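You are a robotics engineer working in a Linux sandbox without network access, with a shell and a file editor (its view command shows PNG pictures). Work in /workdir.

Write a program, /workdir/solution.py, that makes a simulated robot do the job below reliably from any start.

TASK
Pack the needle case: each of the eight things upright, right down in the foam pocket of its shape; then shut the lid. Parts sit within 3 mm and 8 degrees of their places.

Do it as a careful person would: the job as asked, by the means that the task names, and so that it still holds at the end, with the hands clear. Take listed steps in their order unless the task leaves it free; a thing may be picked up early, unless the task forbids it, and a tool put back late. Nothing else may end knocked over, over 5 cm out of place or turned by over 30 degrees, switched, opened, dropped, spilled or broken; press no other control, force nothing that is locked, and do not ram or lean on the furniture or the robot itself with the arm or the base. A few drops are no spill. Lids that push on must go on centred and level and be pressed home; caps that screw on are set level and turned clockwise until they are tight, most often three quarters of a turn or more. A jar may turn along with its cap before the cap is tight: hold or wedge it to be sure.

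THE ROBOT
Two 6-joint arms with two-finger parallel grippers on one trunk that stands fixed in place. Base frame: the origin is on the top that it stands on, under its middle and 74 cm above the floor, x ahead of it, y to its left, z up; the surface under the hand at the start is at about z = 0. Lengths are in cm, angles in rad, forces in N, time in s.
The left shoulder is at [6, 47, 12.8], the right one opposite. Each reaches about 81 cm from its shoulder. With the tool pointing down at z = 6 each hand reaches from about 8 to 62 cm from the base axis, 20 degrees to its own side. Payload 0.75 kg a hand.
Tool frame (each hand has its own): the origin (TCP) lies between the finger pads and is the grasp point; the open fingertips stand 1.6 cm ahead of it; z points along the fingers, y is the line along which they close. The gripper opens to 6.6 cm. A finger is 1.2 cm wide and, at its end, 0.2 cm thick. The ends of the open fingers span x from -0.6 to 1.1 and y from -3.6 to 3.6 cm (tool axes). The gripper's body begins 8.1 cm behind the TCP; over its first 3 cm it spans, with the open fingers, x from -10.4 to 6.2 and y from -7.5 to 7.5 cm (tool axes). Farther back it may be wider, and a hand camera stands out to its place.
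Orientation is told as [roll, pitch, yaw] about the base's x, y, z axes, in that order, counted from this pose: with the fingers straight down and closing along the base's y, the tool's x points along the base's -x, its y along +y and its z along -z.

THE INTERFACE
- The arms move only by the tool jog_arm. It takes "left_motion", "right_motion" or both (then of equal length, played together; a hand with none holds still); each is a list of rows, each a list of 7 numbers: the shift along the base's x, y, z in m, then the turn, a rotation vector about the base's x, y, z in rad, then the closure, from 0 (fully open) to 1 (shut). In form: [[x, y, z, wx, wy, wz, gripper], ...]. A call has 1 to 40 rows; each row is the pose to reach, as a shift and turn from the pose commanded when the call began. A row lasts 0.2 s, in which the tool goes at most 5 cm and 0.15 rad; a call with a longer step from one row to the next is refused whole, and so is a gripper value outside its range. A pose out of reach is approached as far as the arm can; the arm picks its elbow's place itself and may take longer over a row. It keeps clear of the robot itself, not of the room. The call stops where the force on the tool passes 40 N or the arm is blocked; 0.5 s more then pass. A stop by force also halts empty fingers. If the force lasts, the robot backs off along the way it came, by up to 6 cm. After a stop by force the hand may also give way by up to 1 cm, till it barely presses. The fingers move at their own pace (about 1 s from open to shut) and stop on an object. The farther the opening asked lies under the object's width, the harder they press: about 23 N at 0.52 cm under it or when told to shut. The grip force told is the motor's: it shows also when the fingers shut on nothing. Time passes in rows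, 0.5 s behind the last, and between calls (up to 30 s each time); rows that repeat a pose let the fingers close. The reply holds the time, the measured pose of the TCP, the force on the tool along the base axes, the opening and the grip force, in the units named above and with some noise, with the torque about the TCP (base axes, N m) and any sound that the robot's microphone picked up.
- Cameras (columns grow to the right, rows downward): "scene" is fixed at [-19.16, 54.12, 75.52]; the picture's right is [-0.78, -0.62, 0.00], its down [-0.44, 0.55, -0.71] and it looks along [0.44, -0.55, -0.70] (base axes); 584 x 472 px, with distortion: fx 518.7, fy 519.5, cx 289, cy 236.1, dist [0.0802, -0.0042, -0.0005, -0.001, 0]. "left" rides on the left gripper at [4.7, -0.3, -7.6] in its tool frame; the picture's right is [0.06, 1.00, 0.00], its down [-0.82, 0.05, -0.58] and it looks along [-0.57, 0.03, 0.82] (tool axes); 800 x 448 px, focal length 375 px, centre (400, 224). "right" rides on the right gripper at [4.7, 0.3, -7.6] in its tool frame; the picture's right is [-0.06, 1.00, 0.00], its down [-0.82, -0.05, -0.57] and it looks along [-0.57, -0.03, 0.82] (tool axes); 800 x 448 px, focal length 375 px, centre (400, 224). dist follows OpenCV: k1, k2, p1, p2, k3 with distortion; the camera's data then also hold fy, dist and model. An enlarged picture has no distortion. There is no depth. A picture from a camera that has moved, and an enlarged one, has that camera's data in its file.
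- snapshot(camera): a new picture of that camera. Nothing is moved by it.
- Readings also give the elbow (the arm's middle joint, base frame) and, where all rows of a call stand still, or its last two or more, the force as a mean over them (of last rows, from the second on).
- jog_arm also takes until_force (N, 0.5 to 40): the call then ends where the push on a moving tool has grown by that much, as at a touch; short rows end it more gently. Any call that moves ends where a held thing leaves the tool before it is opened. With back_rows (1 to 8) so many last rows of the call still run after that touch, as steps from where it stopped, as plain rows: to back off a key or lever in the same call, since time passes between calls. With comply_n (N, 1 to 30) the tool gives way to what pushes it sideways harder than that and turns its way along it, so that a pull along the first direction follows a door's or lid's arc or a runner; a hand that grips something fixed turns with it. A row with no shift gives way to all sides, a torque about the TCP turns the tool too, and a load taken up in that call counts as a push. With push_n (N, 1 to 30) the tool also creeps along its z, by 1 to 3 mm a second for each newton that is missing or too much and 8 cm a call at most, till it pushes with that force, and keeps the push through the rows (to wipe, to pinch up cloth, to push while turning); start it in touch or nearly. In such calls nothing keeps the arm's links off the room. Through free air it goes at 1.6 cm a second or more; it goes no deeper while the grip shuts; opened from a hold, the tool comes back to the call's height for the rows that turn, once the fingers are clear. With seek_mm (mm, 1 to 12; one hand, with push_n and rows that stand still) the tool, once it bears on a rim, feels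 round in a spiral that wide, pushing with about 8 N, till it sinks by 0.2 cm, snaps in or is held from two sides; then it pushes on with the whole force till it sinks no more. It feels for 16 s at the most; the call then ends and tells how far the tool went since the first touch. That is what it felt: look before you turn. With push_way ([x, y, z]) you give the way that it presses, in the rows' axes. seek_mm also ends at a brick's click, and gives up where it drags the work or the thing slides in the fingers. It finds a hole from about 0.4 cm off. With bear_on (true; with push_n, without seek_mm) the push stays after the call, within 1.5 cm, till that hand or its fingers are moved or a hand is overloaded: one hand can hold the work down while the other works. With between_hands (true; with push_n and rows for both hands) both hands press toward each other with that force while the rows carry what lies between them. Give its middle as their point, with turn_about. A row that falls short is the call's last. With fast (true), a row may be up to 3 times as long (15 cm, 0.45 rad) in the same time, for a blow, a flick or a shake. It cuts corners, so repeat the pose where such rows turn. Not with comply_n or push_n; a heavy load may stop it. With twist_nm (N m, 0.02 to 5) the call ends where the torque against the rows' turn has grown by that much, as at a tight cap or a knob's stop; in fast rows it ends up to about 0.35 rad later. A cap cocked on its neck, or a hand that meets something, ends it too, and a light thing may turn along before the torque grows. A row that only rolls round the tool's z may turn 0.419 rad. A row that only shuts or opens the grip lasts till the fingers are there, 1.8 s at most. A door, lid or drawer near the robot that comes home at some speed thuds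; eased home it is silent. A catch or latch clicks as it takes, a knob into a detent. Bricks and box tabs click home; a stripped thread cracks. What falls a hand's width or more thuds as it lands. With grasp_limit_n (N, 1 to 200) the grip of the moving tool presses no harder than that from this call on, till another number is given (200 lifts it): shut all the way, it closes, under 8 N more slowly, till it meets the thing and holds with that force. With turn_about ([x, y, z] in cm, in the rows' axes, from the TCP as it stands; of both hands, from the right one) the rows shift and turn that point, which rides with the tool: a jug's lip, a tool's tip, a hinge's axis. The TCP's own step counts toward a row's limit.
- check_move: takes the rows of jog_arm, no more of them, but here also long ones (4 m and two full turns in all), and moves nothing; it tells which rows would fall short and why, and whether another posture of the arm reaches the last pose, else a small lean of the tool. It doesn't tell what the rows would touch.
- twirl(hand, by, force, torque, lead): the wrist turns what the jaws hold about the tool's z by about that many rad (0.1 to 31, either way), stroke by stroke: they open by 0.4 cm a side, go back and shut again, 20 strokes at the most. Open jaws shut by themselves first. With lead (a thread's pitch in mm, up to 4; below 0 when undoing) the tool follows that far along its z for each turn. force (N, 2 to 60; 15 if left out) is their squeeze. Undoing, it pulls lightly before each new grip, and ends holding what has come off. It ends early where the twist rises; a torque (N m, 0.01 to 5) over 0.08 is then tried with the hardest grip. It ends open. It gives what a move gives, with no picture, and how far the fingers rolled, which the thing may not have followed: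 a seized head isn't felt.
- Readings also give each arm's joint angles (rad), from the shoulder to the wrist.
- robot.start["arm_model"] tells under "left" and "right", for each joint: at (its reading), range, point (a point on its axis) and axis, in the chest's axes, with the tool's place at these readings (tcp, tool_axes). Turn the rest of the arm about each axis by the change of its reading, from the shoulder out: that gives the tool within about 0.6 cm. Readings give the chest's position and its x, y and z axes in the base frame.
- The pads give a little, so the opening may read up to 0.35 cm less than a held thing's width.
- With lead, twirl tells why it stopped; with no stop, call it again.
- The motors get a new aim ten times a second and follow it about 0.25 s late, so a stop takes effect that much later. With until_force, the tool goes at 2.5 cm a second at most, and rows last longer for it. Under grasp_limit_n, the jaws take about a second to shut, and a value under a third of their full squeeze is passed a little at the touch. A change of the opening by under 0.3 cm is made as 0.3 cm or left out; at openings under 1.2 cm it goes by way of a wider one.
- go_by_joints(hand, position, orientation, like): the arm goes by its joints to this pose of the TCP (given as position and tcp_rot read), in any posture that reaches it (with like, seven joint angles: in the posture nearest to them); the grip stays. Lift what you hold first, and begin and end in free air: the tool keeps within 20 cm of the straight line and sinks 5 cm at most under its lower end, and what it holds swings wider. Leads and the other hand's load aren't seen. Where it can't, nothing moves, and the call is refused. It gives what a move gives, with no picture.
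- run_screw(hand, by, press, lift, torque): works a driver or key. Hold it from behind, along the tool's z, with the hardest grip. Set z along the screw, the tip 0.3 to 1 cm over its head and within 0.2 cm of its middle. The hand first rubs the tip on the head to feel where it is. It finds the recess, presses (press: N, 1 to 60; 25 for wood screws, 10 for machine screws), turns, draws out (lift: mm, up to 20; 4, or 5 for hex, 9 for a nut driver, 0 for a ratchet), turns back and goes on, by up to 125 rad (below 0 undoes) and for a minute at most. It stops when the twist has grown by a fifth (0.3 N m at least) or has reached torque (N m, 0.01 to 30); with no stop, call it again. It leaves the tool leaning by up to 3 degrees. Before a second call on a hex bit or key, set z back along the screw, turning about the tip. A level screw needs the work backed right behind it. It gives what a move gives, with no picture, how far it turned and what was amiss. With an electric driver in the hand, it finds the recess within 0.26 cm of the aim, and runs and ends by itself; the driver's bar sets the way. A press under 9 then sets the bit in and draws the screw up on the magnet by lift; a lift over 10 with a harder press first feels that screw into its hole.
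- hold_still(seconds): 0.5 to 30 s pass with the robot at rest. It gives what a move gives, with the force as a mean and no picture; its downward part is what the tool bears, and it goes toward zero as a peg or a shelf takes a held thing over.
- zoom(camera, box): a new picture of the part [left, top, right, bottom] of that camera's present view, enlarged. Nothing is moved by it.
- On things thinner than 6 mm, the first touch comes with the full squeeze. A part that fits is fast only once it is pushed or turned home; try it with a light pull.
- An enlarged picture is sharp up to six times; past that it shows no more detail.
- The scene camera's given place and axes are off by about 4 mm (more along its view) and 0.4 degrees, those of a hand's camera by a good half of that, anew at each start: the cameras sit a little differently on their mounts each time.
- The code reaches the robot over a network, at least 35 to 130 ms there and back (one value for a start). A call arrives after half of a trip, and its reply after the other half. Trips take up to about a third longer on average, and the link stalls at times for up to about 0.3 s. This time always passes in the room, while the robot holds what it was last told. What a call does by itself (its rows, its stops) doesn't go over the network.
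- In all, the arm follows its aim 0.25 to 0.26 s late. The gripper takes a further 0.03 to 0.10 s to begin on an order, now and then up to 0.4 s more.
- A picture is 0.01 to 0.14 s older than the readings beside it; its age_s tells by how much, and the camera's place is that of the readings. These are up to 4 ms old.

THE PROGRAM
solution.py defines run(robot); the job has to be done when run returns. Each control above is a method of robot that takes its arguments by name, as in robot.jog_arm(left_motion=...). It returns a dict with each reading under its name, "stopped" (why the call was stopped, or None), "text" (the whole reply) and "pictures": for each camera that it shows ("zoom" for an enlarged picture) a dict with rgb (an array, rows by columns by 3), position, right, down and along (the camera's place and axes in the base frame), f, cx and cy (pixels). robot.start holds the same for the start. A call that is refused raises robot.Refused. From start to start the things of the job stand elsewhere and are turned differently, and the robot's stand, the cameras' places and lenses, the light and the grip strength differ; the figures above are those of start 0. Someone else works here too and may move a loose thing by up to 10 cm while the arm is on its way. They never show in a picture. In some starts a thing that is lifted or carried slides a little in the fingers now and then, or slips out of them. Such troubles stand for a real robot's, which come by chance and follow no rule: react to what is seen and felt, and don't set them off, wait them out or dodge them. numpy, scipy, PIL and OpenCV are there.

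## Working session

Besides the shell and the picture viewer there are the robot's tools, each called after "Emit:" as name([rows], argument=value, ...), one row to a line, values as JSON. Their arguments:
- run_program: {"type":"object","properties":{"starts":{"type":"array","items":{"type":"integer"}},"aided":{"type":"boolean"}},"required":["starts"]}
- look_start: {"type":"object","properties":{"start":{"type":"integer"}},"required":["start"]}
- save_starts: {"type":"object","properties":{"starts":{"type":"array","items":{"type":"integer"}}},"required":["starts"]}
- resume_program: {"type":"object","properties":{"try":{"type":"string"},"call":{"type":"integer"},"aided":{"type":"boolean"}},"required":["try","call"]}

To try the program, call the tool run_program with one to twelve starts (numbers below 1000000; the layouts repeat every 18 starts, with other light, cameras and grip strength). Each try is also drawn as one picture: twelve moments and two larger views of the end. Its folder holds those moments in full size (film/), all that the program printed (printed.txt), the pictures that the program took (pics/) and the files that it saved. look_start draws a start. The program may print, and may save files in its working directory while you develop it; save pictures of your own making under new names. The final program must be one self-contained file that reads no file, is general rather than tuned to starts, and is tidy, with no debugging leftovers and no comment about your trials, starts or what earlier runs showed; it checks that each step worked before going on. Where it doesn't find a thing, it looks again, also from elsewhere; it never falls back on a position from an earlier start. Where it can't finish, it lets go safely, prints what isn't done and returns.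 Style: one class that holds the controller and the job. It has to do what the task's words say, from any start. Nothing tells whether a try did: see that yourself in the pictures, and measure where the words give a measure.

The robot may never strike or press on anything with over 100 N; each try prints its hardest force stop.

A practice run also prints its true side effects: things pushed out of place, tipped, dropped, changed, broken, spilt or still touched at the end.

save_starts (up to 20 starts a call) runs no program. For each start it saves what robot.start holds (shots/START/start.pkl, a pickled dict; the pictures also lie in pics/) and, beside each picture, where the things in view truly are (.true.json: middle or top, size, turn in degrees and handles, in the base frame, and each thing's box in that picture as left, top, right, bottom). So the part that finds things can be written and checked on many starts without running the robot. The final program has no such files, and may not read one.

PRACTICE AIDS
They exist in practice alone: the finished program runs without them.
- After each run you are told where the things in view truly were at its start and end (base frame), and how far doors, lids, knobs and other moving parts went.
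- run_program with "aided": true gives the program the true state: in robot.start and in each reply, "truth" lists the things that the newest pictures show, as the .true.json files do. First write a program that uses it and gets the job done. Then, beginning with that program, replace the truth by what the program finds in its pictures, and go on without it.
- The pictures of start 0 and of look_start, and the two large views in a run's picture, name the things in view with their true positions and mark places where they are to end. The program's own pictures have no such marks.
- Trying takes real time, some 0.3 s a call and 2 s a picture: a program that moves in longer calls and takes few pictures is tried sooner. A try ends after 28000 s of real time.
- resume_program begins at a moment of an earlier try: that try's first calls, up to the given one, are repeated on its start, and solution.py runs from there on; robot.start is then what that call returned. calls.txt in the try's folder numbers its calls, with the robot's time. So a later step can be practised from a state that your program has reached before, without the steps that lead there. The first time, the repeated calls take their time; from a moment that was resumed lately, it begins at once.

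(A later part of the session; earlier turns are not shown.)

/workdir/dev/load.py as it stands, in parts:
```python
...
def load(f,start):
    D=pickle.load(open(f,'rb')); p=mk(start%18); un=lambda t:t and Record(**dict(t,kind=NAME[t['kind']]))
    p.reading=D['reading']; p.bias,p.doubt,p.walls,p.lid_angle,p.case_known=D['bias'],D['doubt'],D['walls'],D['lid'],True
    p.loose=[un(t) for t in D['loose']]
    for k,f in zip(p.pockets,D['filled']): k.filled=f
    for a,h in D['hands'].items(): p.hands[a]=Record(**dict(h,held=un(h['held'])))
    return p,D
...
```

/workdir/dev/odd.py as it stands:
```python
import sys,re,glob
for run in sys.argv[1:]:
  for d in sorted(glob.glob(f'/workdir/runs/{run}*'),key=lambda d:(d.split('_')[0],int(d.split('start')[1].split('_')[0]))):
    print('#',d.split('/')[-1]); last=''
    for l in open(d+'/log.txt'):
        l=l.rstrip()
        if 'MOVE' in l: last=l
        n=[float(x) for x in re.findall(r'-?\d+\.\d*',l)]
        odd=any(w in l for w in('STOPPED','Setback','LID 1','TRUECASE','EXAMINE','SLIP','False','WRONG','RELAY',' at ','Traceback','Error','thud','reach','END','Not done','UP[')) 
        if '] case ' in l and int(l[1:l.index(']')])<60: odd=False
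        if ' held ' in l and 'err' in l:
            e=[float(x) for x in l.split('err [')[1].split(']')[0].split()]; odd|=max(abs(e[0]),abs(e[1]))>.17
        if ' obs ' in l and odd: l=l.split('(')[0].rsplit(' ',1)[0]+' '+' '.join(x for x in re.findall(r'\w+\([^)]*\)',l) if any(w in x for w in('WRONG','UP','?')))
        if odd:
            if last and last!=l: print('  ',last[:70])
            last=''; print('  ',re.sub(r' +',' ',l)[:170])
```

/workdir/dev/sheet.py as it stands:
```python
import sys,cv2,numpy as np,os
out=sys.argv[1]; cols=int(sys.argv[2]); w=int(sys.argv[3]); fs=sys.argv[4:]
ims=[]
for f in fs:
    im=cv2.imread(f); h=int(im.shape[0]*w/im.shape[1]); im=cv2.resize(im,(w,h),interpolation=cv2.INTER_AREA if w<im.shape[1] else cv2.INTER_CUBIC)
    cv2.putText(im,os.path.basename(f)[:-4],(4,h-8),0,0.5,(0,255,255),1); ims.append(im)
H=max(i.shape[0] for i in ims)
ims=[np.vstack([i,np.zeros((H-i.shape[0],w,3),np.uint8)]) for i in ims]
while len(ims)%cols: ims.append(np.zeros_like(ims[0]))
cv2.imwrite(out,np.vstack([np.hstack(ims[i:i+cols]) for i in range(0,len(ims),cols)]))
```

Emit:
run_program(starts=[9,12,13,14,15,16,17], aided=true)

```text
start 9: the program ran to its end; ended at 673 s after 336 calls; force stops 0; side effects: none; picture: runs/017_start9/film.png
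truly, at the start (base frame, cm): needle case middle [39.2, -7.3, 2.3], turned 74.0 degrees; record weight middle [41.0, -35.0, 2.0], turned 73.0 degrees; record centre middle [28.3, 34.3, 1.3], turned -138.0 degrees; record centre middle [12.1, -35.0, 1.3], turned 97.0 degrees; stylus cleaner bottle middle [42.2, 16.8, 2.8], turned -131.0 degrees; record brush middle [12.3, -25.5, 1.7], turned -159.0 degrees; stylus box middle [16.4, 6.9, 1.7], turned -48.0 degrees; stylus box middle [27.1, -39.7, 1.7], turned 133.0 degrees; music drive middle [30.6, 17.0, 2.2], turned 71.0 degrees; needle case lid middle [24.6, -3.1, 11.6], turned to 110.0 degrees (shut 0.0, open 110.0)
truly, at the end (base frame, cm): needle case middle [39.2, -7.3, 2.3], turned 74.0 degrees; record weight middle [32.0, -14.7, 4.8], turned 95.0 degrees; record centre middle [35.7, -1.9, 4.5], turned -149.0 degrees; record centre middle [33.9, -7.8, 4.5], turned -16.0 degrees; stylus cleaner bottle middle [36.8, 3.5, 4.0], turned -131.0 degrees; record brush middle [39.3, -15.1, 4.3], turned -106.0 degrees; stylus box middle [41.4, -7.4, 4.3], turned -16.0 degrees; stylus box middle [42.7, -2.6, 4.3], turned -106.0 degrees; music drive middle [43.7, 2.2, 4.0], turned 75.0 degrees; needle case lid middle [38.0, -6.9, 7.3], turned to -0.0 degrees (shut 0.0, open 110.0)
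truly, parts that move: needle case lid turns from 0 (shut) to 110 (open) degrees: 110 at the start, -0 to 110 on the way, -0 at the end
END 8 True setbacks 0

start 12: the program ran to its end; ended at 798 s after 375 calls; force stops 0; side effects: none; picture: runs/017_start12/film.png
truly, at the start (base frame, cm): needle case middle [24.3, 0.2, 2.3], turned 1.0 degrees; record weight middle [20.6, -29.6, 2.0], turned -54.0 degrees; record centre middle [44.3, 3.9, 1.3], turned 145.0 degrees; record centre middle [34.0, -26.6, 1.3], turned -153.0 degrees; stylus cleaner bottle middle [52.5, 10.3, 2.8], turned -71.0 degrees; record brush middle [15.4, -16.3, 1.7], turned 166.0 degrees; stylus box middle [17.7, 23.2, 1.7], turned -151.0 degrees; stylus box middle [34.9, -32.9, 1.7], turned 108.0 degrees; music drive middle [28.0, 26.5, 2.2], turned 172.0 degrees; needle case lid middle [24.0, 15.4, 11.6], turned to 110.0 degrees (shut 0.0, open 110.0)
truly, at the end (base frame, cm): needle case middle [24.3, 0.2, 2.3], turned 1.0 degrees; record centre middle [22.2, 5.0, 4.5], turned -166.0 degrees; record centre middle [28.4, 5.3, 4.5], turned -101.0 degrees; stylus cleaner bottle middle [34.1, 5.6, 4.0], turned 97.0 degrees; record brush middle [16.9, -2.1, 4.3], turned -179.0 degrees; stylus box middle [24.7, -1.8, 4.3], turned 1.0 degrees; stylus box middle [29.8, -1.7, 4.3], turned -179.0 degrees; music drive middle [34.6, -1.4, 4.0], turned 1.0 degrees; needle case lid middle [24.3, 1.5, 7.3], turned to -0.0 degrees (shut 0.0, open 110.0)
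truly, parts that move: needle case lid turns from 0 (shut) to 110 (open) degrees: 110 at the start, -0 to 110 on the way, -0 at the end
END 8 True setbacks 1

start 13: the program ran to its end; ended at 741 s after 341 calls; force stops 0; side effects: none; picture: runs/017_start13/film.png
truly, at the start (base frame, cm): needle case middle [26.2, -3.0, 2.3], turned -166.0 degrees; record weight middle [16.1, -23.1, 2.0], turned -68.0 degrees; record centre middle [28.5, 17.2, 1.3], turned -33.0 degrees; record centre middle [19.2, -46.0, 1.3], turned -173.0 degrees; stylus cleaner bottle middle [44.5, 29.9, 2.8], turned -99.0 degrees; stylus box middle [26.5, 29.2, 1.7], turned 125.0 degrees; stylus box middle [45.7, -9.1, 1.7], turned -73.0 degrees; music drive middle [15.8, 14.1, 2.2], turned -141.0 degrees; needle case lid middle [29.9, -17.7, 11.6], turned to 110.0 degrees (shut 0.0, open 110.0)
truly, at the end (base frame, cm): needle case middle [26.2, -3.0, 2.3], turned -166.0 degrees; record weight middle [36.1, -5.6, 4.8], turned -80.0 degrees; record centre middle [29.4, -7.4, 4.5], turned 100.0 degrees; record centre middle [23.4, -8.9, 4.5], turned -44.0 degrees; stylus cleaner bottle middle [17.9, -10.5, 4.0], turned -132.0 degrees; record brush middle [32.9, 1.1, 5.0], turned -166.0 degrees; stylus box middle [25.4, -1.1, 4.3], turned 105.0 degrees; stylus box middle [20.5, -2.2, 4.3], turned -166.0 degrees; music drive middle [15.8, -3.8, 4.0], turned -166.0 degrees; needle case lid middle [29.9, -17.7, 11.6], turned to 110.0 degrees (shut 0.0, open 110.0)
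truly, parts that move: needle case lid turns from 0 (shut) to 110 (open) degrees: 110 at the start, 110 to 110 on the way, 110 at the end
END 7 False setbacks 29

start 14: the program ran to its end; ended at 1003 s after 459 calls; force stops 0; side effects: none; picture: runs/017_start14/film.png
truly, at the start (base frame, cm): needle case middle [49.9, -2.8, 2.3], turned 5.0 degrees; record weight middle [62.9, -27.4, 2.0], turned -80.0 degrees; record centre middle [49.0, 29.1, 1.3], turned 38.0 degrees; record centre middle [28.6, -31.6, 1.3], turned 20.0 degrees; stylus cleaner bottle middle [31.9, 21.0, 2.8], turned -40.0 degrees; record brush middle [35.2, -28.0, 1.7], turned -77.0 degrees; stylus box middle [46.3, 16.1, 1.7], turned -173.0 degrees; stylus box middle [28.4, -11.9, 1.7], turned -10.0 degrees; music drive middle [23.6, 25.4, 2.2], turned -175.0 degrees; needle case lid middle [48.5, 12.3, 11.6], turned to 110.0 degrees (shut 0.0, open 110.0)
truly, at the end (base frame, cm): needle case middle [49.9, -2.8, 2.3], turned 5.0 degrees; record weight middle [40.4, 1.3, 4.8], turned -72.0 degrees; record centre middle [47.4, 1.9, 4.5], turned -28.0 degrees; record centre middle [53.6, 2.4, 4.5], turned -33.0 degrees; stylus cleaner bottle middle [59.2, 3.3, 4.0], turned -49.0 degrees; record brush middle [42.8, -5.7, 4.3], turned -175.0 degrees; stylus box middle [55.5, -4.4, 4.3], turned -175.0 degrees; stylus box middle [50.6, -4.9, 4.3], turned 5.0 degrees; music drive middle [60.4, -3.5, 4.0], turned -174.0 degrees
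truly, parts that move: needle case lid turns from 0 (shut) to 110 (open) degrees: 110 at the start, -0 to 110 on the way, -0 at the end
END 8 True setbacks 1

start 15: the program ran to its end; ended at 928 s after 421 calls; force stops 0; side effects: none; picture: runs/017_start15/film.png
truly, at the start (base frame, cm): needle case middle [36.9, -6.8, 2.3], turned 16.0 degrees; record weight middle [40.2, -37.6, 2.0], turned 64.0 degrees; record centre middle [36.3, 23.8, 1.3], turned -7.0 degrees; record centre middle [7.6, -28.6, 1.3], turned 36.0 degrees; stylus cleaner bottle middle [46.2, 32.2, 2.8], turned -146.0 degrees; record brush middle [45.9, -25.5, 1.7], turned 65.0 degrees; stylus box middle [27.8, 15.5, 1.7], turned 168.0 degrees; stylus box middle [22.1, -34.2, 1.7], turned -130.0 degrees; music drive middle [14.8, 16.2, 2.2], turned 107.0 degrees; needle case lid middle [32.8, 7.8, 11.6], turned to 110.0 degrees (shut 0.0, open 110.0)
truly, at the end (base frame, cm): needle case middle [36.9, -6.8, 2.3], turned 16.0 degrees; record weight middle [26.9, -4.4, 4.8], turned 20.0 degrees; record centre middle [33.6, -2.5, 4.5], turned -48.0 degrees; record centre middle [39.6, -0.8, 4.5], turned 127.0 degrees; stylus cleaner bottle middle [45.0, 0.8, 4.0], turned 155.0 degrees; record brush middle [30.5, -10.9, 4.3], turned 16.0 degrees; stylus box middle [38.0, -8.7, 4.3], turned 106.0 degrees; stylus box middle [42.7, -7.3, 4.3], turned -164.0 degrees; music drive middle [47.2, -5.6, 4.0], turned 16.0 degrees; needle case lid middle [36.6, -5.6, 7.3], turned to -0.0 degrees (shut 0.0, open 110.0)
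truly, parts that move: needle case lid turns from 0 (shut) to 110 (open) degrees: 110 at the start, -0 to 110 on the way, -0 at the end
END 8 True setbacks 5

start 16: the program ran to its end; ended at 901 s after 395 calls; force stops 0; side effects: none; picture: runs/017_start16/film.png
truly, at the start (base frame, cm): needle case middle [39.1, 5.0, 2.3], turned -167.0 degrees; record weight middle [50.6, -20.3, 2.0], turned 140.0 degrees; record centre middle [36.4, 23.8, 1.3], turned -70.0 degrees; record centre middle [13.5, -22.3, 1.3], turned -77.0 degrees; stylus cleaner bottle middle [21.4, 24.1, 2.8], turned 48.0 degrees; record brush middle [19.7, -11.1, 1.7], turned -108.0 degrees; stylus box middle [20.8, 33.7, 1.7], turned 143.0 degrees; stylus box middle [27.7, -17.8, 1.7], turned -123.0 degrees; music drive middle [21.1, 16.0, 2.2], turned 0.0 degrees; needle case lid middle [42.4, -9.8, 11.6], turned to 110.0 degrees (shut 0.0, open 110.0)
truly, at the end (base frame, cm): needle case middle [39.1, 5.0, 2.3], turned -167.0 degrees; record weight middle [49.0, 2.3, 4.8], turned 53.0 degrees; record centre middle [42.1, 0.6, 4.5], turned -97.0 degrees; record centre middle [35.9, -0.7, 4.5], turned -37.0 degrees; stylus cleaner bottle middle [30.7, -2.2, 4.0], turned 74.0 degrees; stylus box middle [38.3, 7.0, 4.3], turned 103.0 degrees; stylus box middle [33.4, 6.0, 4.3], turned 102.0 degrees; music drive middle [28.6, 4.4, 4.0], turned 13.0 degrees; needle case lid middle [39.3, 3.8, 7.3], turned to -0.0 degrees (shut 0.0, open 110.0)
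truly, parts that move: needle case lid turns from 0 (shut) to 110 (open) degrees: 110 at the start, -0 to 110 on the way, -0 at the end
END 8 True setbacks 1

start 17: the program ran to its end; ended at 762 s after 343 calls; force stops 0; side effects: none; picture: runs/017_start17/film.png
truly, at the start (base frame, cm): needle case middle [47.1, -2.3, 2.3], turned -25.0 degrees; record weight middle [22.7, -29.4, 2.0], turned 121.0 degrees; record centre middle [37.3, 35.3, 1.3], turned -146.0 degrees; record centre middle [25.7, -47.3, 1.3], turned 50.0 degrees; stylus cleaner bottle middle [19.6, 4.3, 2.8], turned 27.0 degrees; record brush middle [49.8, -40.2, 1.7], turned 63.0 degrees; stylus box middle [30.8, 20.3, 1.7], turned 130.0 degrees; stylus box middle [36.2, -28.8, 1.7], turned 163.0 degrees; music drive middle [18.5, -10.1, 2.2], turned 69.0 degrees; needle case lid middle [53.4, 11.5, 11.6], turned to 110.0 degrees (shut 0.0, open 110.0)
truly, at the end (base frame, cm): needle case middle [47.1, -2.3, 2.3], turned -25.0 degrees; record centre middle [53.0, 0.3, 4.5], turned -20.0 degrees; stylus cleaner bottle middle [58.3, -1.6, 4.0], turned 46.0 degrees; stylus box middle [46.7, -4.5, 4.3], turned 65.0 degrees; stylus box middle [51.1, -6.4, 4.3], turned 65.0 degrees; music drive middle [55.9, -8.2, 4.0], turned 155.0 degrees
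truly, parts that move: needle case lid turns from 0 (shut) to 110 (open) degrees: 110 at the start, -0 to 110 on the way, -0 at the end
END 8 True setbacks 0
```

```bash
cd /workdir && python3 dev/odd.py 017 | head -90
```

```text
# 017_start9
   [48] === MOVE drive left 5.4 direct w 1.6 lean 25
   [67] held drive 0.90/105/0.87 0.89/101/0.83 d [ 0.01 0. 0. -0.04] err [-0.04 -0.25 -0.09] tilt 0.1 vs 0
   [195] === MOVE centre right 7.2 direct w 3.8 lean 15
   [198] TEXT ['every row is in reach']
   [201] TEXT ['every row is in reach']
   [203] TEXT ['every row is in reach']
   [207] TEXT ['every row is in reach']
   [210] TEXT ['every row is in reach']
   [212] TEXT ['every row is in reach']
   [254] === MOVE weight right 1.8 direct w 2.4 lean 10
   [331] LID 1.7
   [336] END [1, 1, 1, 1, 1, 1, 1, 1] True setbacks 0 cpu 28
# 017_start12
   [2] TEXT ['every row is in reach']
   [5] TEXT ['every row is in reach']
   [100] === MOVE bottle left 1.5 direct w 1.6 lean 10
   [118] held bottle SLIP 0.71/201/0.86 0.78/54/0.55 d [ -0.31 0.03 0.36 -26.09] err [ 0.26 0.16 -0.31] tilt 25.8 vs 1
   [122] held bottle SLIP 0.77/53/0.46 0.88/198/0.87 d [ 0.33 -0.01 -0.46 25.62] err [-0.06 -0.05 0.09] tilt 25.3 vs 26
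   [126] held bottle SLIP 0.71/200/0.85 0.81/53/0.45 d [ -0.35 0.02 0.63 -23.89] err [ 0.39 0.12 -0.48] tilt 23.6 vs 1
   [130] held bottle SLIP 0.79/44/0.34 0.88/189/0.86 d [ 0.32 -0.01 -0.61 23.89] err [-0.01 -0.08 0.03] tilt 23.9 vs 24
   [134] held bottle SLIP 0.72/200/0.86 0.82/50/0.48 d [ -0.28 -0. 0.45 -24.64] err [ 0.27 0.12 -0.34] tilt 24.4 vs 1
   [134] at bring < insert < advance
   Setback: the stylus cleaner bottle is not seen to stay still in the fingers.
   [139] held bottle SLIP 0.76/50/0.41 0.87/188/0.84 d [ 0.31 0. -0.44 24.76] err [ 0.05 -0.11 0.04] tilt 24.4 vs 25
   [163] EXAMINE bottle(44.4,12.8 0.88/1.0 err0.5) lying 0.979 tumbled 0.957
   [307] === MOVE bottle left 2.1 direct w 1.6 lean 0
   [375] END [1, 1, 1, 1, 1, 1, 1, 1] True setbacks 1 cpu 33
# 017_start13
   [2] TEXT ['every row is in reach']
   [5] TEXT ['every row is in reach']
   [47] === MOVE brush right 4.0 direct w 2.2 lean 5
   [70] press 0.0 False 3 [0.05 0.04 0.51]
   [74] CHECK brush False 0.91 [ 0. 0.02 0.67 -0.13 -4.86] true [-0.09 -0.06 0.7 ] 11
   [84] CHECK brush False 0.92 [ 0.02 0.07 0.55 3.68 -6.73] true [-0.09 -0.06 0.7 ] 11
   [84] at check < insert < advance
   Setback: the record brush does not sit right in its pocket.
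   [98] EXAMINE brush(33.2,0.8 0.90/1.0 UP[-0.3 0.1 1. ] err0.4) lying 0.790 tumbled 0.923
   [157] === MOVE box right 22.0 direct w 3.2 lean 65
   [192] CHECK box False 0.62 [-0. 0.07 0.1 0.16 0.33] true [-0.06 -0.06 0. ] 0
   [234] === MOVE drive left 2.6 direct w 1.6 lean 5
   [238] obs left brush(33.2,0.2 0.91/0.8? UP[-0.2 1. -0. ] err1.0 WRONG11)
   [269] EXAMINE brush(33.1,0.5 0.84/1.0 UP[-0.3 0.6 0.7] err0.7 WRONG11) lying 0.795 tumbled 0.861
   [269] === MOVE centre right 7.4 direct w 3.8 lean 15
   [273] TEXT ['every row is in reach']
   [276] TEXT ['every row is in reach']
   [278] TEXT ['every row is in reach']
   [280] TEXT ['every row is in reach']
   [284] TEXT ['every row is in reach']
   [287] TEXT ['every row is in reach']
   [306] === MOVE bottle left 1.6 direct w 1.6 lean 15
   [339] at advance
   Setback: no thing can be taken to its pocket.
   [339] at advance
   Setback: no thing can be taken to its pocket.
   [339] at advance
   Setback: no thing can be taken to its pocket.
   [339] at advance
   Setback: no thing can be taken to its pocket.
   [339] at advance
   Setback: no thing can be taken to its pocket.
   [339] at advance
   Setback: no thing can be taken to its pocket.
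   [339] at advance
   Setback: no thing can be taken to its pocket.
   Not done: the record brush is not packed; the lid is not shut.
   [341] END [1, 1, 1, 1, 0, 1, 1, 1] False setbacks 29 cpu 39
# 017_start14
   [2] TEXT ['every row is in reach']
   [5] TEXT ['every row is in reach']
   [45] === MOVE drive left 17.3 RELAY [17.12 -9.24 0. ] [0. 0. 1.] w 1.6 lean 10
   [65] === MOVE drive right 10.2 direct w 5.8 lean 45
   [76] case scene False 56 116 cam [0. 0. 0. 0. 0. 0.] case [0. 0. 0.]
   [89] press 1.8 False 3 [-0.03 0.09 2.59]
   [136] === MOVE box right 10.8 direct w 3.2 lean 30
   [140] at take < advance
   Setback: the stylus box is not where it was.
   [141] === MOVE centre right 6.6 direct w 3.8 lean 35
   [182] EXAMINE box(36.1,-29.5 0.78/1.0 UP[ 0.7 0.1 -0.8] err19.2 WRONG0) lying 0.755 tumbled 0.784
   [202] EXAMINE box(46.6,16.2 0.93/1.0 err0.4) lying 1.068 tumbled 1.035
   [216] EXAMINE box(28.8,-11.7 0.91/1.0 err0.5) lying 1.061 tumbled 1.028
   [244] === MOVE centre left 6.5 direct w 3.8 lean 20
   [270] press 0.4 False 3 [ 0.01 -0.06 0.67]
   [274] held centre SLIP 0.83/83/0.54 0.85/134/0.86 d [-0.1 0.02 -0.01 -7.7 ] err [ 0.03 0.05 -0.05] tilt 7.9 vs 8
   [348] === MOVE box left 17.7 RELAY [ 18.22 -11.82 0. ] [0. 0. 1.] w 3.2 lean 25
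   [371] === MOVE box right 5.7 direct w 3.2 lean 30
   [447] TEXT ['every row is in reach']
   [450] TEXT ['every row is in reach']
   [459] END [1, 1, 1, 1, 1, 1, 1, 1] True setbacks 1 cpu 46
# 017_start15Exception ignored on flushing sys.stdout:
BrokenPipeError: [Errno 32] Broken pipe
```

```bash
cd /workdir && sed -i "s/t=\[l for l in o\['text'\].split('\\\\n') if any/t=[l for l in o['text'].split('\\\\n') if 'every row' not in l and any/" dev/wrap.py && grep -c "every row" dev/wrap.py; python3 dev/odd.py 017_start15 017_start16 017_start17 | grep -v "every row" | head -60; sed -n '/^\[47\]/,/^\[98\]/p' runs/017_start13/log.txt | cut -c1-200; sed -n '/^\[4[0-9]\] obs/,/^\[182\]/p' runs/017_start14/log.txt | grep "obs\|MOVE" | cut -c1-260
```

```text
1
# 017_start15
   [81] === MOVE drive left 5.7 direct w 1.6 lean 30
   [91] STOPPED stopped in row 9 (left hand): the held thing left the tool; the commanded pose is now the
   [91] at command < drive < glide < retreat < take < advance
   Setback: the left arm did not finish its move (stopped in row 9 (left hand): the held thing left the tool).
   [111] EXAMINE drive(13.7,16.4 0.92/1.0 err0.3) lying 1.012 tumbled 0.984
   [111] === MOVE centre right 4.1 direct w 3.8 lean 15
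   [145] press 0.4 False 3 [0.19 0.17 0.74]
   [279] === MOVE brush right 3.5 direct w 2.2 lean 5
   [283] at take < advance
   Setback: the record brush is not where it was.
   [298] EXAMINE brush(46.0,-25.3 0.91/1.0 err0.2) lying 1.033 tumbled 1.015
   [326] === MOVE brush right 3.6 direct w 2.2 lean 5
   [402] TEXT ['left hand would fall short: row 1, 2, 3, 4 (row 1: the arm is stretched; short by 0.5 cm and 0.017 rad; another posture of the arm reaches the last pose)']
   [402] at command < drive < swing < park < travel < press_lid < shut_lid < advance
   Setback: the left arm would meet its own foot or its limits.
   [406] TEXT ['left hand would fall short: row 2, 3 (row 2: the arm is stretched; short by 0.4 cm and 0.017 rad; another posture of the arm reaches the last pose)']
   [406] at command < drive < swing < park < travel < press_lid < shut_lid < advance
   Setback: the left arm would meet its own foot or its limits.
   [409] TEXT ['left hand would fall short: row 2, 3 (row 2: the arm is stretched; short by 0.3 cm and 0.017 rad; another posture of the arm reaches the last pose)']
   [409] at command < drive < swing < park < travel < press_lid < shut_lid < advance
   Setback: the left arm would meet its own foot or its limits.
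   [417] LID 1.8
   [421] END [1, 1, 1, 1, 1, 1, 1, 1] True setbacks 5 cpu 45
# 017_start16
   [112] === MOVE centre right 4.5 direct w 3.8 lean 15
   [125] STOPPED stopped in row 6 (right hand): the held thing left the tool; the commanded pose is now the
   [125] at command < drive < glide < retreat < take < advance
   Setback: the right arm did not finish its move (stopped in row 6 (right hand): the held thing left the tool).
   [143] EXAMINE centre(12.7,-22.6 0.92/1.0 err0.6) lying 1.032 tumbled 1.001
   [144] === MOVE brush left 5.5 direct w 2.2 lean 10
   [166] held brush SLIP 0.64/40/0.48 0.64/72/0.88 d [-0.02 -0.04 0.2 -4.32] err [ 0.04 0.01 -0.1 ] tilt 4.1 vs 4
   [174] === MOVE box left 3.1 direct w 3.2 lean 5
   [235] === MOVE box right 8.6 direct w 3.2 lean 45
   [255] held box SLIP 0.71/56/0.27 0.79/200/0.98 d [ 0.22 -0.14 0.35 0.04] err [ 0.03 0.08 -0.11] tilt 0.3 vs 0
   [300] === MOVE centre right 5.3 direct w 3.8 lean 15
   [395] END [1, 1, 1, 1, 1, 1, 1, 1] True setbacks 1 cpu 46
# 017_start17
   [54] === MOVE bottle right 3.7 direct w 1.6 lean 35
   [66] case scene False 47 132 cam [0. 0. 0. 0. 0. 0.] case [0. 0. 0.]
   [84] === MOVE centre right 5.5 direct w 3.8 lean 30
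   [259] === MOVE brush right 3.6 direct w 2.2 lean 10
   [343] END [1, 1, 1, 1, 1, 1, 1, 1] True setbacks 0 cpu 37
[47] obs right centre(19.1,-46.4 0.90/1.0 err0.4) weight(16.3,-23.6 0.88/0.7 err0.5) brush(31.3,-29.3 0.91/1.0 err0.5) box(45.9,-10.1 0.84/1.0 err1.0)
[47] === MOVE brush right 4.0 direct w 2.2 lean 5
[51] obs right brush(31.3,-29.0 0.94/0.8 err0.2)
[64] held brush  0.84/76/0.75 0.85/91/0.88 d [-0.02 -0.06  0.   -0.14] err [ 0.12 -0.04  0.02] tilt 0.2 vs 0
[67] press 1.0 True 1 [-0.1   0.11  1.04]
[70] press 0.0 False 3 [0.05 0.04 0.51]
[74] CHECK brush False 0.91 [ 0.    0.02  0.67 -0.13 -4.86] true [-0.09 -0.06  0.7 ] 11
[84] CHECK brush False 0.92 [ 0.02  0.07  0.55  3.68 -6.73] true [-0.09 -0.06  0.7 ] 11
[84] at check < insert < advance
Setback: the record brush does not sit right in its pocket.
[98] EXAMINE brush(33.2,0.8 0.90/1.0 UP[-0.3  0.1  1. ] err0.4) lying 0.790 tumbled 0.923
[45] obs scene weight(63.4,-28.8 0.91/1.0 err1.5) drive(24.0,24.6 0.89/1.0 err0.9) centre(49.4,28.3 0.89/1.0 err0.9) centre(28.9,-33.1 0.86/1.0 err1.6) brush(35.6,-29.4 0.86/1.0 err1.4) box(46.6,15.2 0.84/1.0 err1.0) bottle(32.2,20.1 0.79/1.0 err0.9) box(28.8,
[45] === MOVE drive left 17.3 RELAY [17.12 -9.24  0.  ] [0. 0. 1.] w 1.6 lean 10
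[48] obs left drive(23.9,25.6 0.92/0.8 err0.4) box(28.7,-11.7 0.89/1.0 err0.3)
[65] === MOVE drive right 10.2 direct w 5.8 lean 45
[70] obs right drive(17.1,-9.1 0.93/1.0 err0.6) centre(49.6,29.6 0.92/0.8 err0.8) box(46.6,16.2 0.88/0.7 err0.3) box(38.3,-26.4 0.89/0.4 err17.6)
[106] === MOVE bottle right 7.1 direct w 1.6 lean 50
[111] obs right box(46.6,16.3 0.92/1.0 err0.4) bottle(32.3,21.3 0.88/0.8 err0.5)
[136] === MOVE box right 10.8 direct w 3.2 lean 30
[140] obs right box(28.8,-11.7 0.91/0.8 err0.5) brush(35.5,-27.9 0.87/0.9 err0.3)
[141] === MOVE centre right 6.6 direct w 3.8 lean 35
[144] obs right centre(28.9,-31.3 0.91/1.0 err0.4) box(28.9,-11.7 0.84/1.0 err0.5) box(37.0,-28.8 0.86/0.7? err18.9)
[146] obs right centre(28.9,-31.4 0.92/1.0 err0.4) box(28.9,-11.7 0.85/1.0 err0.5) box(36.8,-28.9 0.83/0.9? err19.0)
```

```bash
cd /workdir && ls runs/017_start13/d00[4-9]*.jpg runs/017_start12/d011*; python3 dev/sheet.py a 2 800 runs/017_start12/d0118_held.jpg runs/017_start12/d0122_held.jpg runs/017_start13/d006*_held.jpg runs/017_start13/d0074_check.jpg
```

```text
runs/017_start12/d0118_held.jpg
runs/017_start13/d0042_obs.jpg
runs/017_start13/d0044_obs.jpg
runs/017_start13/d0047_obs.jpg
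runs/017_start13/d0051_obs.jpg
runs/017_start13/d0064_held.jpg
runs/017_start13/d0074_check.jpg
runs/017_start13/d0084_check.jpg
runs/017_start13/d0090_exam.jpg
runs/017_start13/d0094_exam.jpg
runs/017_start13/d0098_exam.jpgTraceback (most recent call last):
  File "/workdir/dev/sheet.py", line 10, in <module>
    cv2.imwrite(out,np.vstack([np.hstack(ims[i:i+cols]) for i in range(0,len(ims),cols)]))
    ~~~~~~~~~~~^^^^^^^^^^^^^^^^^^^^^^^^^^^^^^^^^^^^^^^^^^^^^^^^^^^^^^^^^^^^^^^^^^^^^^^^^^^
cv2.error: OpenCV(4.12.0) /io/opencv/modules/imgcodecs/src/loadsave.cpp:1051: error: (-2:Unspecified error) could not find a writer for the specified extension in function 'imwrite_'
```

```bash
cd /workdir && python3 dev/sheet.py v/a.jpg 2 800 runs/017_start12/d0118_held.jpg runs/017_start12/d0122_held.jpg runs/017_start13/d0064_held.jpg runs/017_start13/d0074_check.jpg runs/017_start14/d0070_obs.jpg runs/017_start15/d0283_obs.jpg
```

```text
(no output)
```

View /workdir/v/a.jpg

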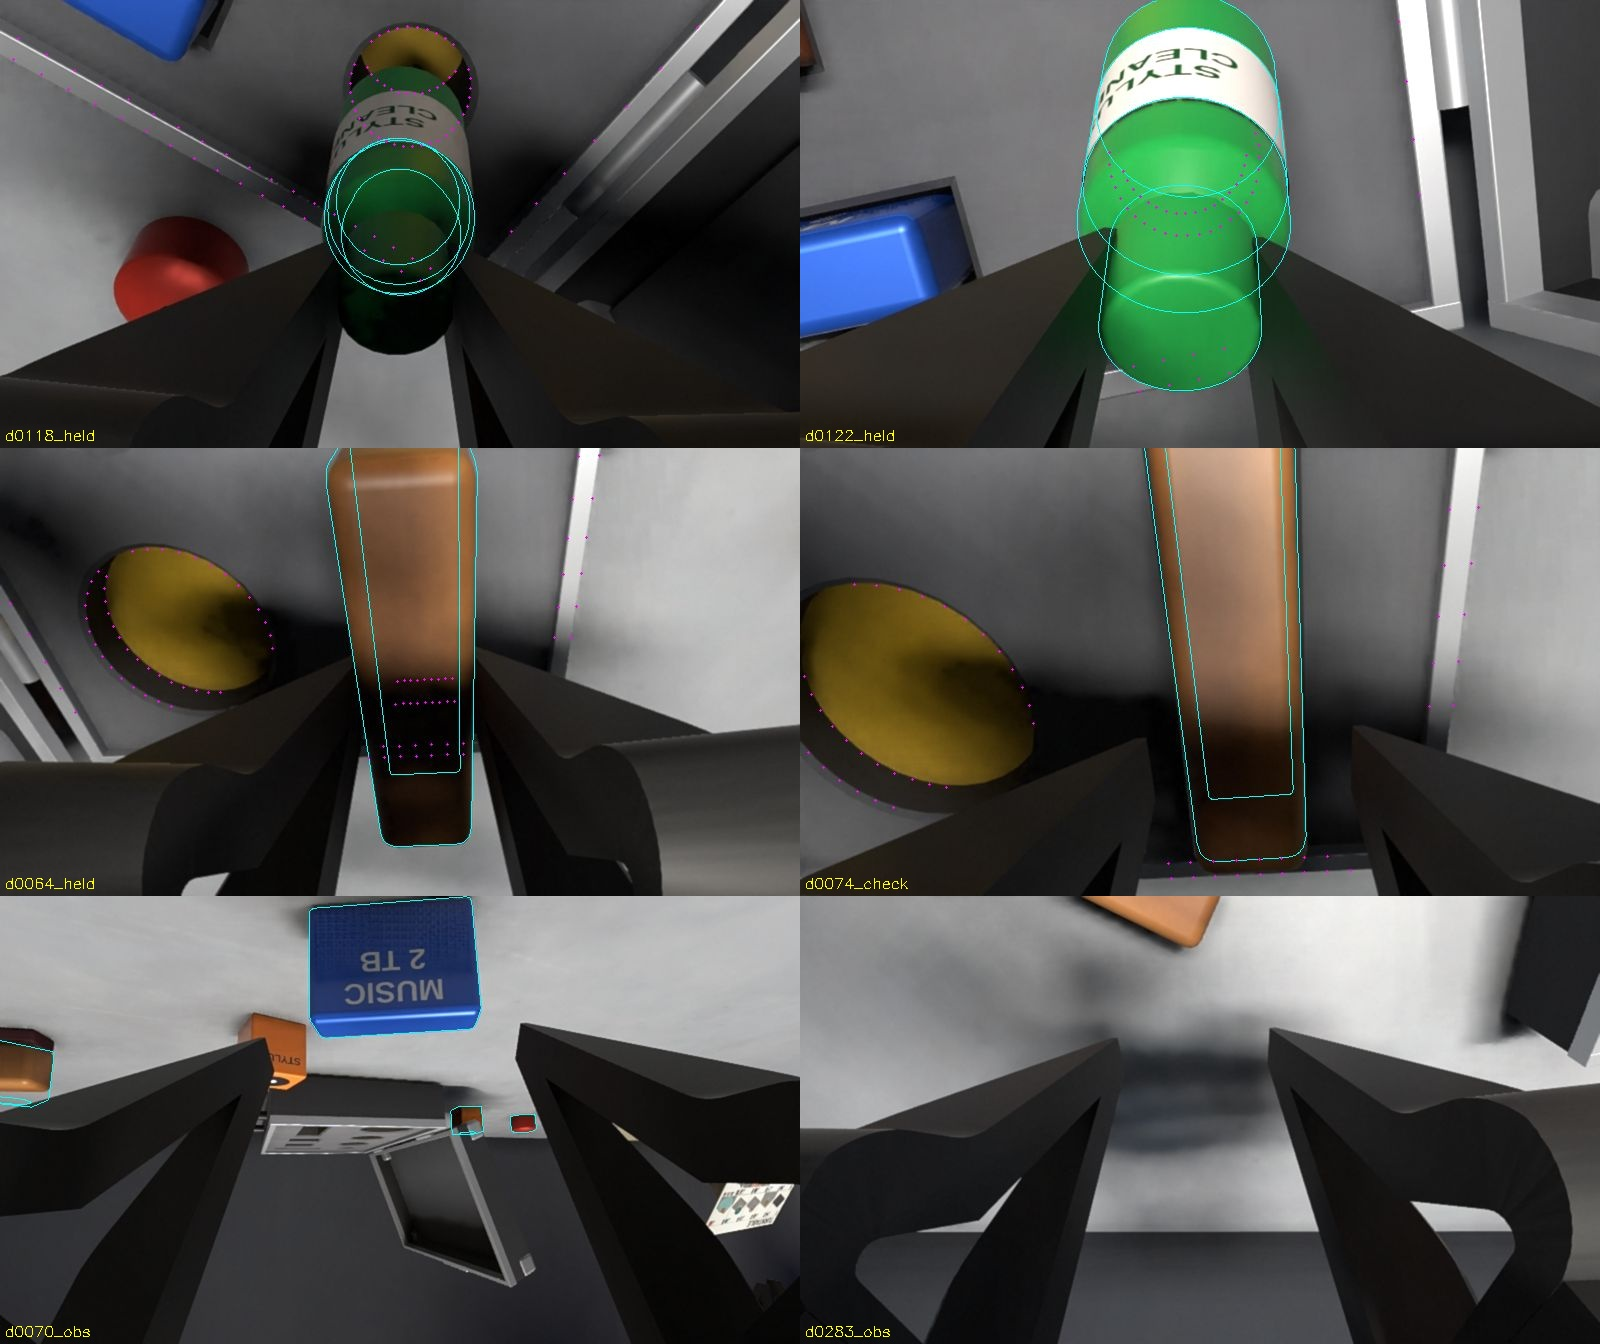

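```bash
cd /workdir && python3 - <<'E'
import glob,re,numpy as np,collections
np.set_printoptions(precision=2,suppress=True,linewidth=200)
P=collections.defaultdict(list);F=collections.defaultdict(list);H=collections.defaultdict(list);C=collections.defaultdict(list)
for f in glob.glob('runs/01[3457]_start*/log.txt'):
    if '015_start9' in f: continue
    for l in open(f):
        if 'MOVE' in l: k=l.split()[3]
        v=lambda s:[float(x) for x in s.split('[')[1].split(']')[0].split()]
        if ' press 0.0' in l: P[k].append(v(l.split('press')[1]))
        elif ' press ' in l: F[k].append(v(l.split('press')[1])[:2]+[v(l.split('press')[1])[2]-float(l.split()[2])])
        if ' held ' in l and 'err' in l and 'SLIP' not in l: H[k].append(v(l.split('err')[1]))
        if 'CHECK' in l: w=l.split(); C[w[2]].append([float(w[4])]+v(l.split('CHECK')[1])[2:])
for k in P:
    p=np.array(P[k]);h=np.array(H[k]);f=np.array(F[k]);c=np.array(C[k])
    print(k,len(p),'final z',np.percentile(p[:,2],[0,50,90,100]),'first xy',np.percentile(np.hypot(f[:,0],f[:,1]),[50,90,100]),'z',np.percentile(f[:,2],[0,50,90]),'held err sd',h.std(0),'max',np.abs(h).max(0),'mean z %.2f'%h[:,2].mean())
    print('     check score',np.percentile(c[:,0],[0,5,50]),'z',np.percentile(c[:,1],[0,5,50,95,100]),'tilt',np.percentile(np.hypot(c[:,2],c[:,3]),[50,95,100]))
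E
```

```text
weight 17 final z [-0.21 -0.01  0.17  0.37] first xy [0.09 0.12 0.2 ] z [-0.61 -0.18  0.18] held err sd [0.07 0.09 0.05] max [0.15 0.16 0.14] mean z -0.04
     check score [0.67 0.84 0.95] z [-0.11 -0.09 -0.03  0.04  0.54] tilt [0.54 1.81 2.41]
brush 17 final z [-0.1   0.    0.17  0.51] first xy [0.09 0.14 0.17] z [-0.61 -0.17  0.02] held err sd [0.07 0.05 0.06] max [0.14 0.09 0.17] mean z -0.04
     check score [0.68 0.84 0.94] z [-0.12 -0.08  0.01  0.44  0.67] tilt [1.03 4.93 7.67]
centre 34 final z [-0.11 -0.03  0.1   0.78] first xy [0.08 0.14 0.25] z [-0.47 -0.05  0.23] held err sd [0.07 0.06 0.06] max [0.17 0.11 0.26] mean z -0.05
     check score [0.69 0.89 0.92] z [-0.16 -0.11 -0.04  0.05  0.07] tilt [0.8  1.27 1.35]
box 34 final z [-0.07  0.03  0.11  0.23] first xy [0.08 0.13 0.16] z [-0.47 -0.2   0.12] held err sd [0.07 0.05 0.05] max [0.28 0.1  0.11] mean z 0.01
     check score [0.62 0.75 0.9 ] z [-0.06 -0.03  0.05  0.11  0.14] tilt [0.32 0.67 1.18]
bottle 17 final z [-0.06  0.05  0.19  0.24] first xy [0.06 0.12 0.14] z [-0.79 -0.24  0.04] held err sd [0.08 0.08 0.07] max [0.15 0.16 0.25] mean z 0.04
     check score [0.77 0.83 0.92] z [-0.13 -0.1  -0.04  0.08  0.16] tilt [0.99 1.71 2.11]
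drive 17 final z [-0.12 -0.04  0.15  0.22] first xy [0.09 0.16 0.23] z [-0.52 -0.18  0.15] held err sd [0.08 0.1  0.06] max [0.14 0.25 0.18] mean z -0.08
     check score [0.85 0.86 0.93] z [-0.17 -0.11 -0.04  0.07  0.11] tilt [1.16 2.26 2.56]
```

```bash
cd /workdir && grep -B3 -A2 "press 0.0 False" runs/01[3457]_start*/log.txt | grep -v "015_start9\|017_start13" | sed 's/runs.//; s/.log.txt//' | cut -c1-190; grep -H "CHECK.*False\|CHECK weight True 0.6" runs/01[3457]_start*/log.txt | sed 's/runs.//; s/.log.txt//' | cut -c1-190
```

```text
015_start10-[147] obs right weight(41.0,-32.9 0.96/1.0 err0.1) centre(44.4,-23.2 0.91/0.8 err0.1)
015_start10-[159] held weight  0.76/97 0.76/97 d [-0.03 -0.01 -0.02 -0.32] err [ 0.02 -0.04 -0.07] tilt 0.1 vs 0
015_start10-[166] press 0.8 True 1 [0.07 0.03 0.95]
015_start10:[169] press 0.0 False 3 [ 0.06 -0.01  0.37]
015_start10-[173] CHECK weight True 0.93 [ 0.09 -0.02 -0.03  0.05 -0.01] true [-0.07 -0.03  0.05] 0
015_start10-[174] === MOVE box right 10.8 RELAY [12.8   4.39  0.  ] [0. 0. 1.] w 3.2 lean 10
--
015_start10-[233] obs right centre(44.4,-23.2 0.92/1.0 err0.1) drive(62.0,31.7 0.94/1.0 err4.3)
015_start10-[245] held centre  0.86/104 0.87/106 d [-0.02  0.04  0.02  0.05] err [0.1  0.01 0.04] tilt 0.2 vs 0
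015_start10-[252] press 0.4 True 1 [-0.03 -0.04  0.56]
015_start10:[255] press 0.0 False 3 [0.05 0.01 0.78]
015_start10-[259] CHECK centre True 0.69 [-0.05 -0.03 -0.08  0.79 -0.25] true [-0.08  0.01  0.  ] 0
015_start10-[260] === MOVE drive left 3.6 direct w 1.6 lean 10
--
015_start5:[282] CHECK brush False 0.96 [ 0.06  0.08  0.4   2.73 -0.1 ] true [ 0.03 -0.03  0.3 ] 5
015_start7:[95] CHECK weight False 0.86 [ 0.09 -0.05  0.54  1.51  0.81] true [-0.01 -0.03  0.05] 0
017_start13:[74] CHECK brush False 0.91 [ 0.    0.02  0.67 -0.13 -4.86] true [-0.09 -0.06  0.7 ] 11
017_start13:[84] CHECK brush False 0.92 [ 0.02  0.07  0.55  3.68 -6.73] true [-0.09 -0.06  0.7 ] 11
017_start13:[192] CHECK box False 0.62 [-0.    0.07  0.1   0.16  0.33] true [-0.06 -0.06  0.  ] 0
017_start16:[78] CHECK weight True 0.67 [ 0.01  0.06  0.04 -1.46  1.37] true [-0.04 -0.04  0.05] 0
```

```bash
cd /workdir && python3 dev/sheet.py v/a.jpg 2 700 runs/017_start17/d0066_case.jpg runs/017_start14/d0076_case.jpg; python3 - <<'E'
import pickle
s=pickle.load(open('shots/0/start.pkl','rb'))
for j in s['arm_model']['right']['joints'] if 'joints' in s['arm_model']['right'] else s['arm_model']['right']: print(j if isinstance(j,str) else (j['at'],j['range']))
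E
```

```text
at
range
point
axis
slides
tcp
tool_axes
```

View /workdir/v/a.jpg

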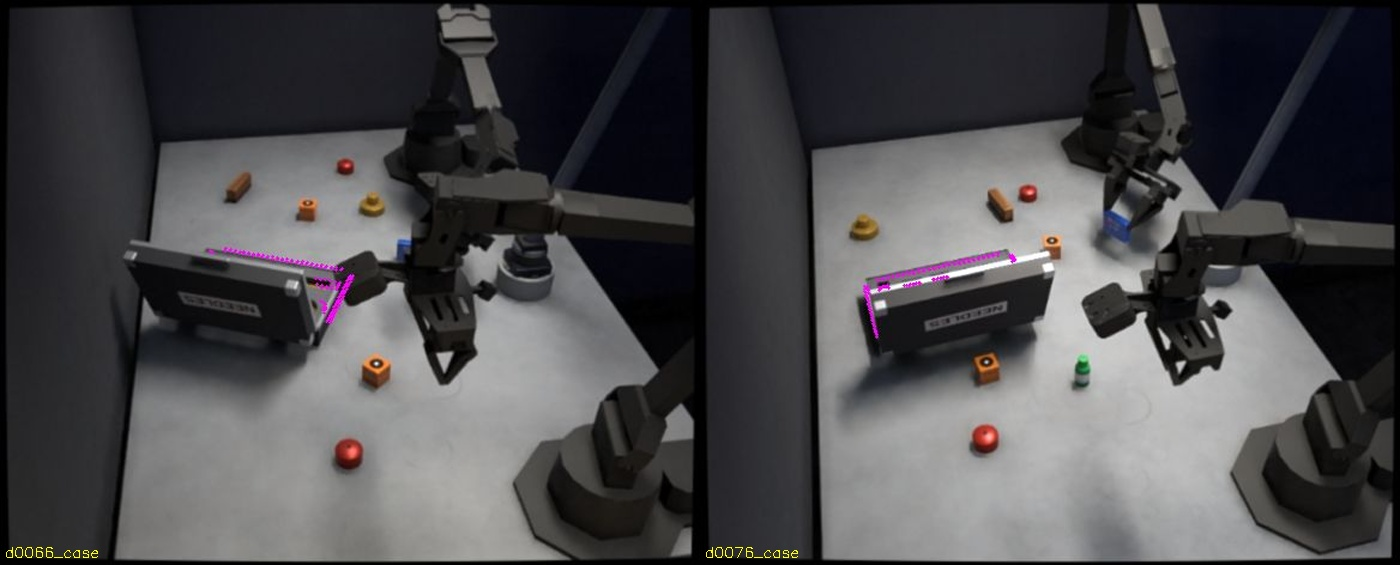

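```bash
cd /workdir && grep "brush(" runs/017_start15/log.txt | sed 's/\(\] obs [a-z]*\).*\(brush([^)]*)\).*/\1 \2/' | cut -c1-120; python3 - <<'E'
import pickle
s=pickle.load(open('shots/0/start.pkl','rb'))
print(s['arm_model']['right']['range'])
E
grep -h "obs" runs/01[3457]_start*/log.txt | grep -o "[a-z]*([^)]*err[0-9.]*[^)]*)" | awk -F'err' '{split($2,a,/[ )]/); if (a[1]>2.2) print}' | sort | uniq -c | sort -rn | awk '{$1="";print}' | head -40 | paste - -
```

```text
[45] obs scene brush(45.7,-24.9 0.83/1.0 err0.6)
[48] obs right brush(45.9,-25.2 0.91/1.0 err0.3)
[164] obs right brush(50.6,-22.1 0.76/0.3 err5.8)
[288] obs right brush(45.9,-25.2 0.92/0.9? err0.3)
[298] EXAMINE brush(46.0,-25.3 0.91/1.0 err0.2) lying 1.033 tumbled 1.015
[331] obs right brush(46.0,-25.3 0.94/0.8 err0.3)
[[-3.05433, 3.05433], [-1.81514, 1.22173], [0.0, 0.0], [0.03491, 3.10669], [-3.05433, 3.05433], [-1.8326, 2.19911], [-3.05433, 3.05433]]
 drive(62.0,31.7 0.94/1.0 err4.3)	 brush(50.6,-22.1 0.76/0.3 err5.8)
 brush(33.6,-26.7 0.71/0.2 err21.1)	 brush(31.8,5.5 0.86/0.8 err4.6)
 brush(23.5,-40.5 0.73/0.3 err18.8)	 brush(14.3,-27.4 0.73/0.3? err2.7)
 brush(12.8,-21.8 0.67/0.2? err3.7)	 box(45.9,-28.1 0.70/1.0 err24.6)
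 box(38.3,-26.4 0.89/0.4 err17.6)	 box(37.0,-28.8 0.86/0.7? err18.9)
 box(36.8,-28.9 0.83/0.9? err19.0)	 box(27.5,-33.5 0.70/1.0 err14.5)
 box(27.4,-33.6 0.69/1.0 err14.6)	 box(27.3,-33.6 0.70/1.0 err14.7)
 box(27.3,-33.5 0.69/1.0 err14.7)	 box(13.8,-26.1 0.72/0.4? err40.9)
 box(13.4,-23.2 0.74/0.7? err33.4)	
```

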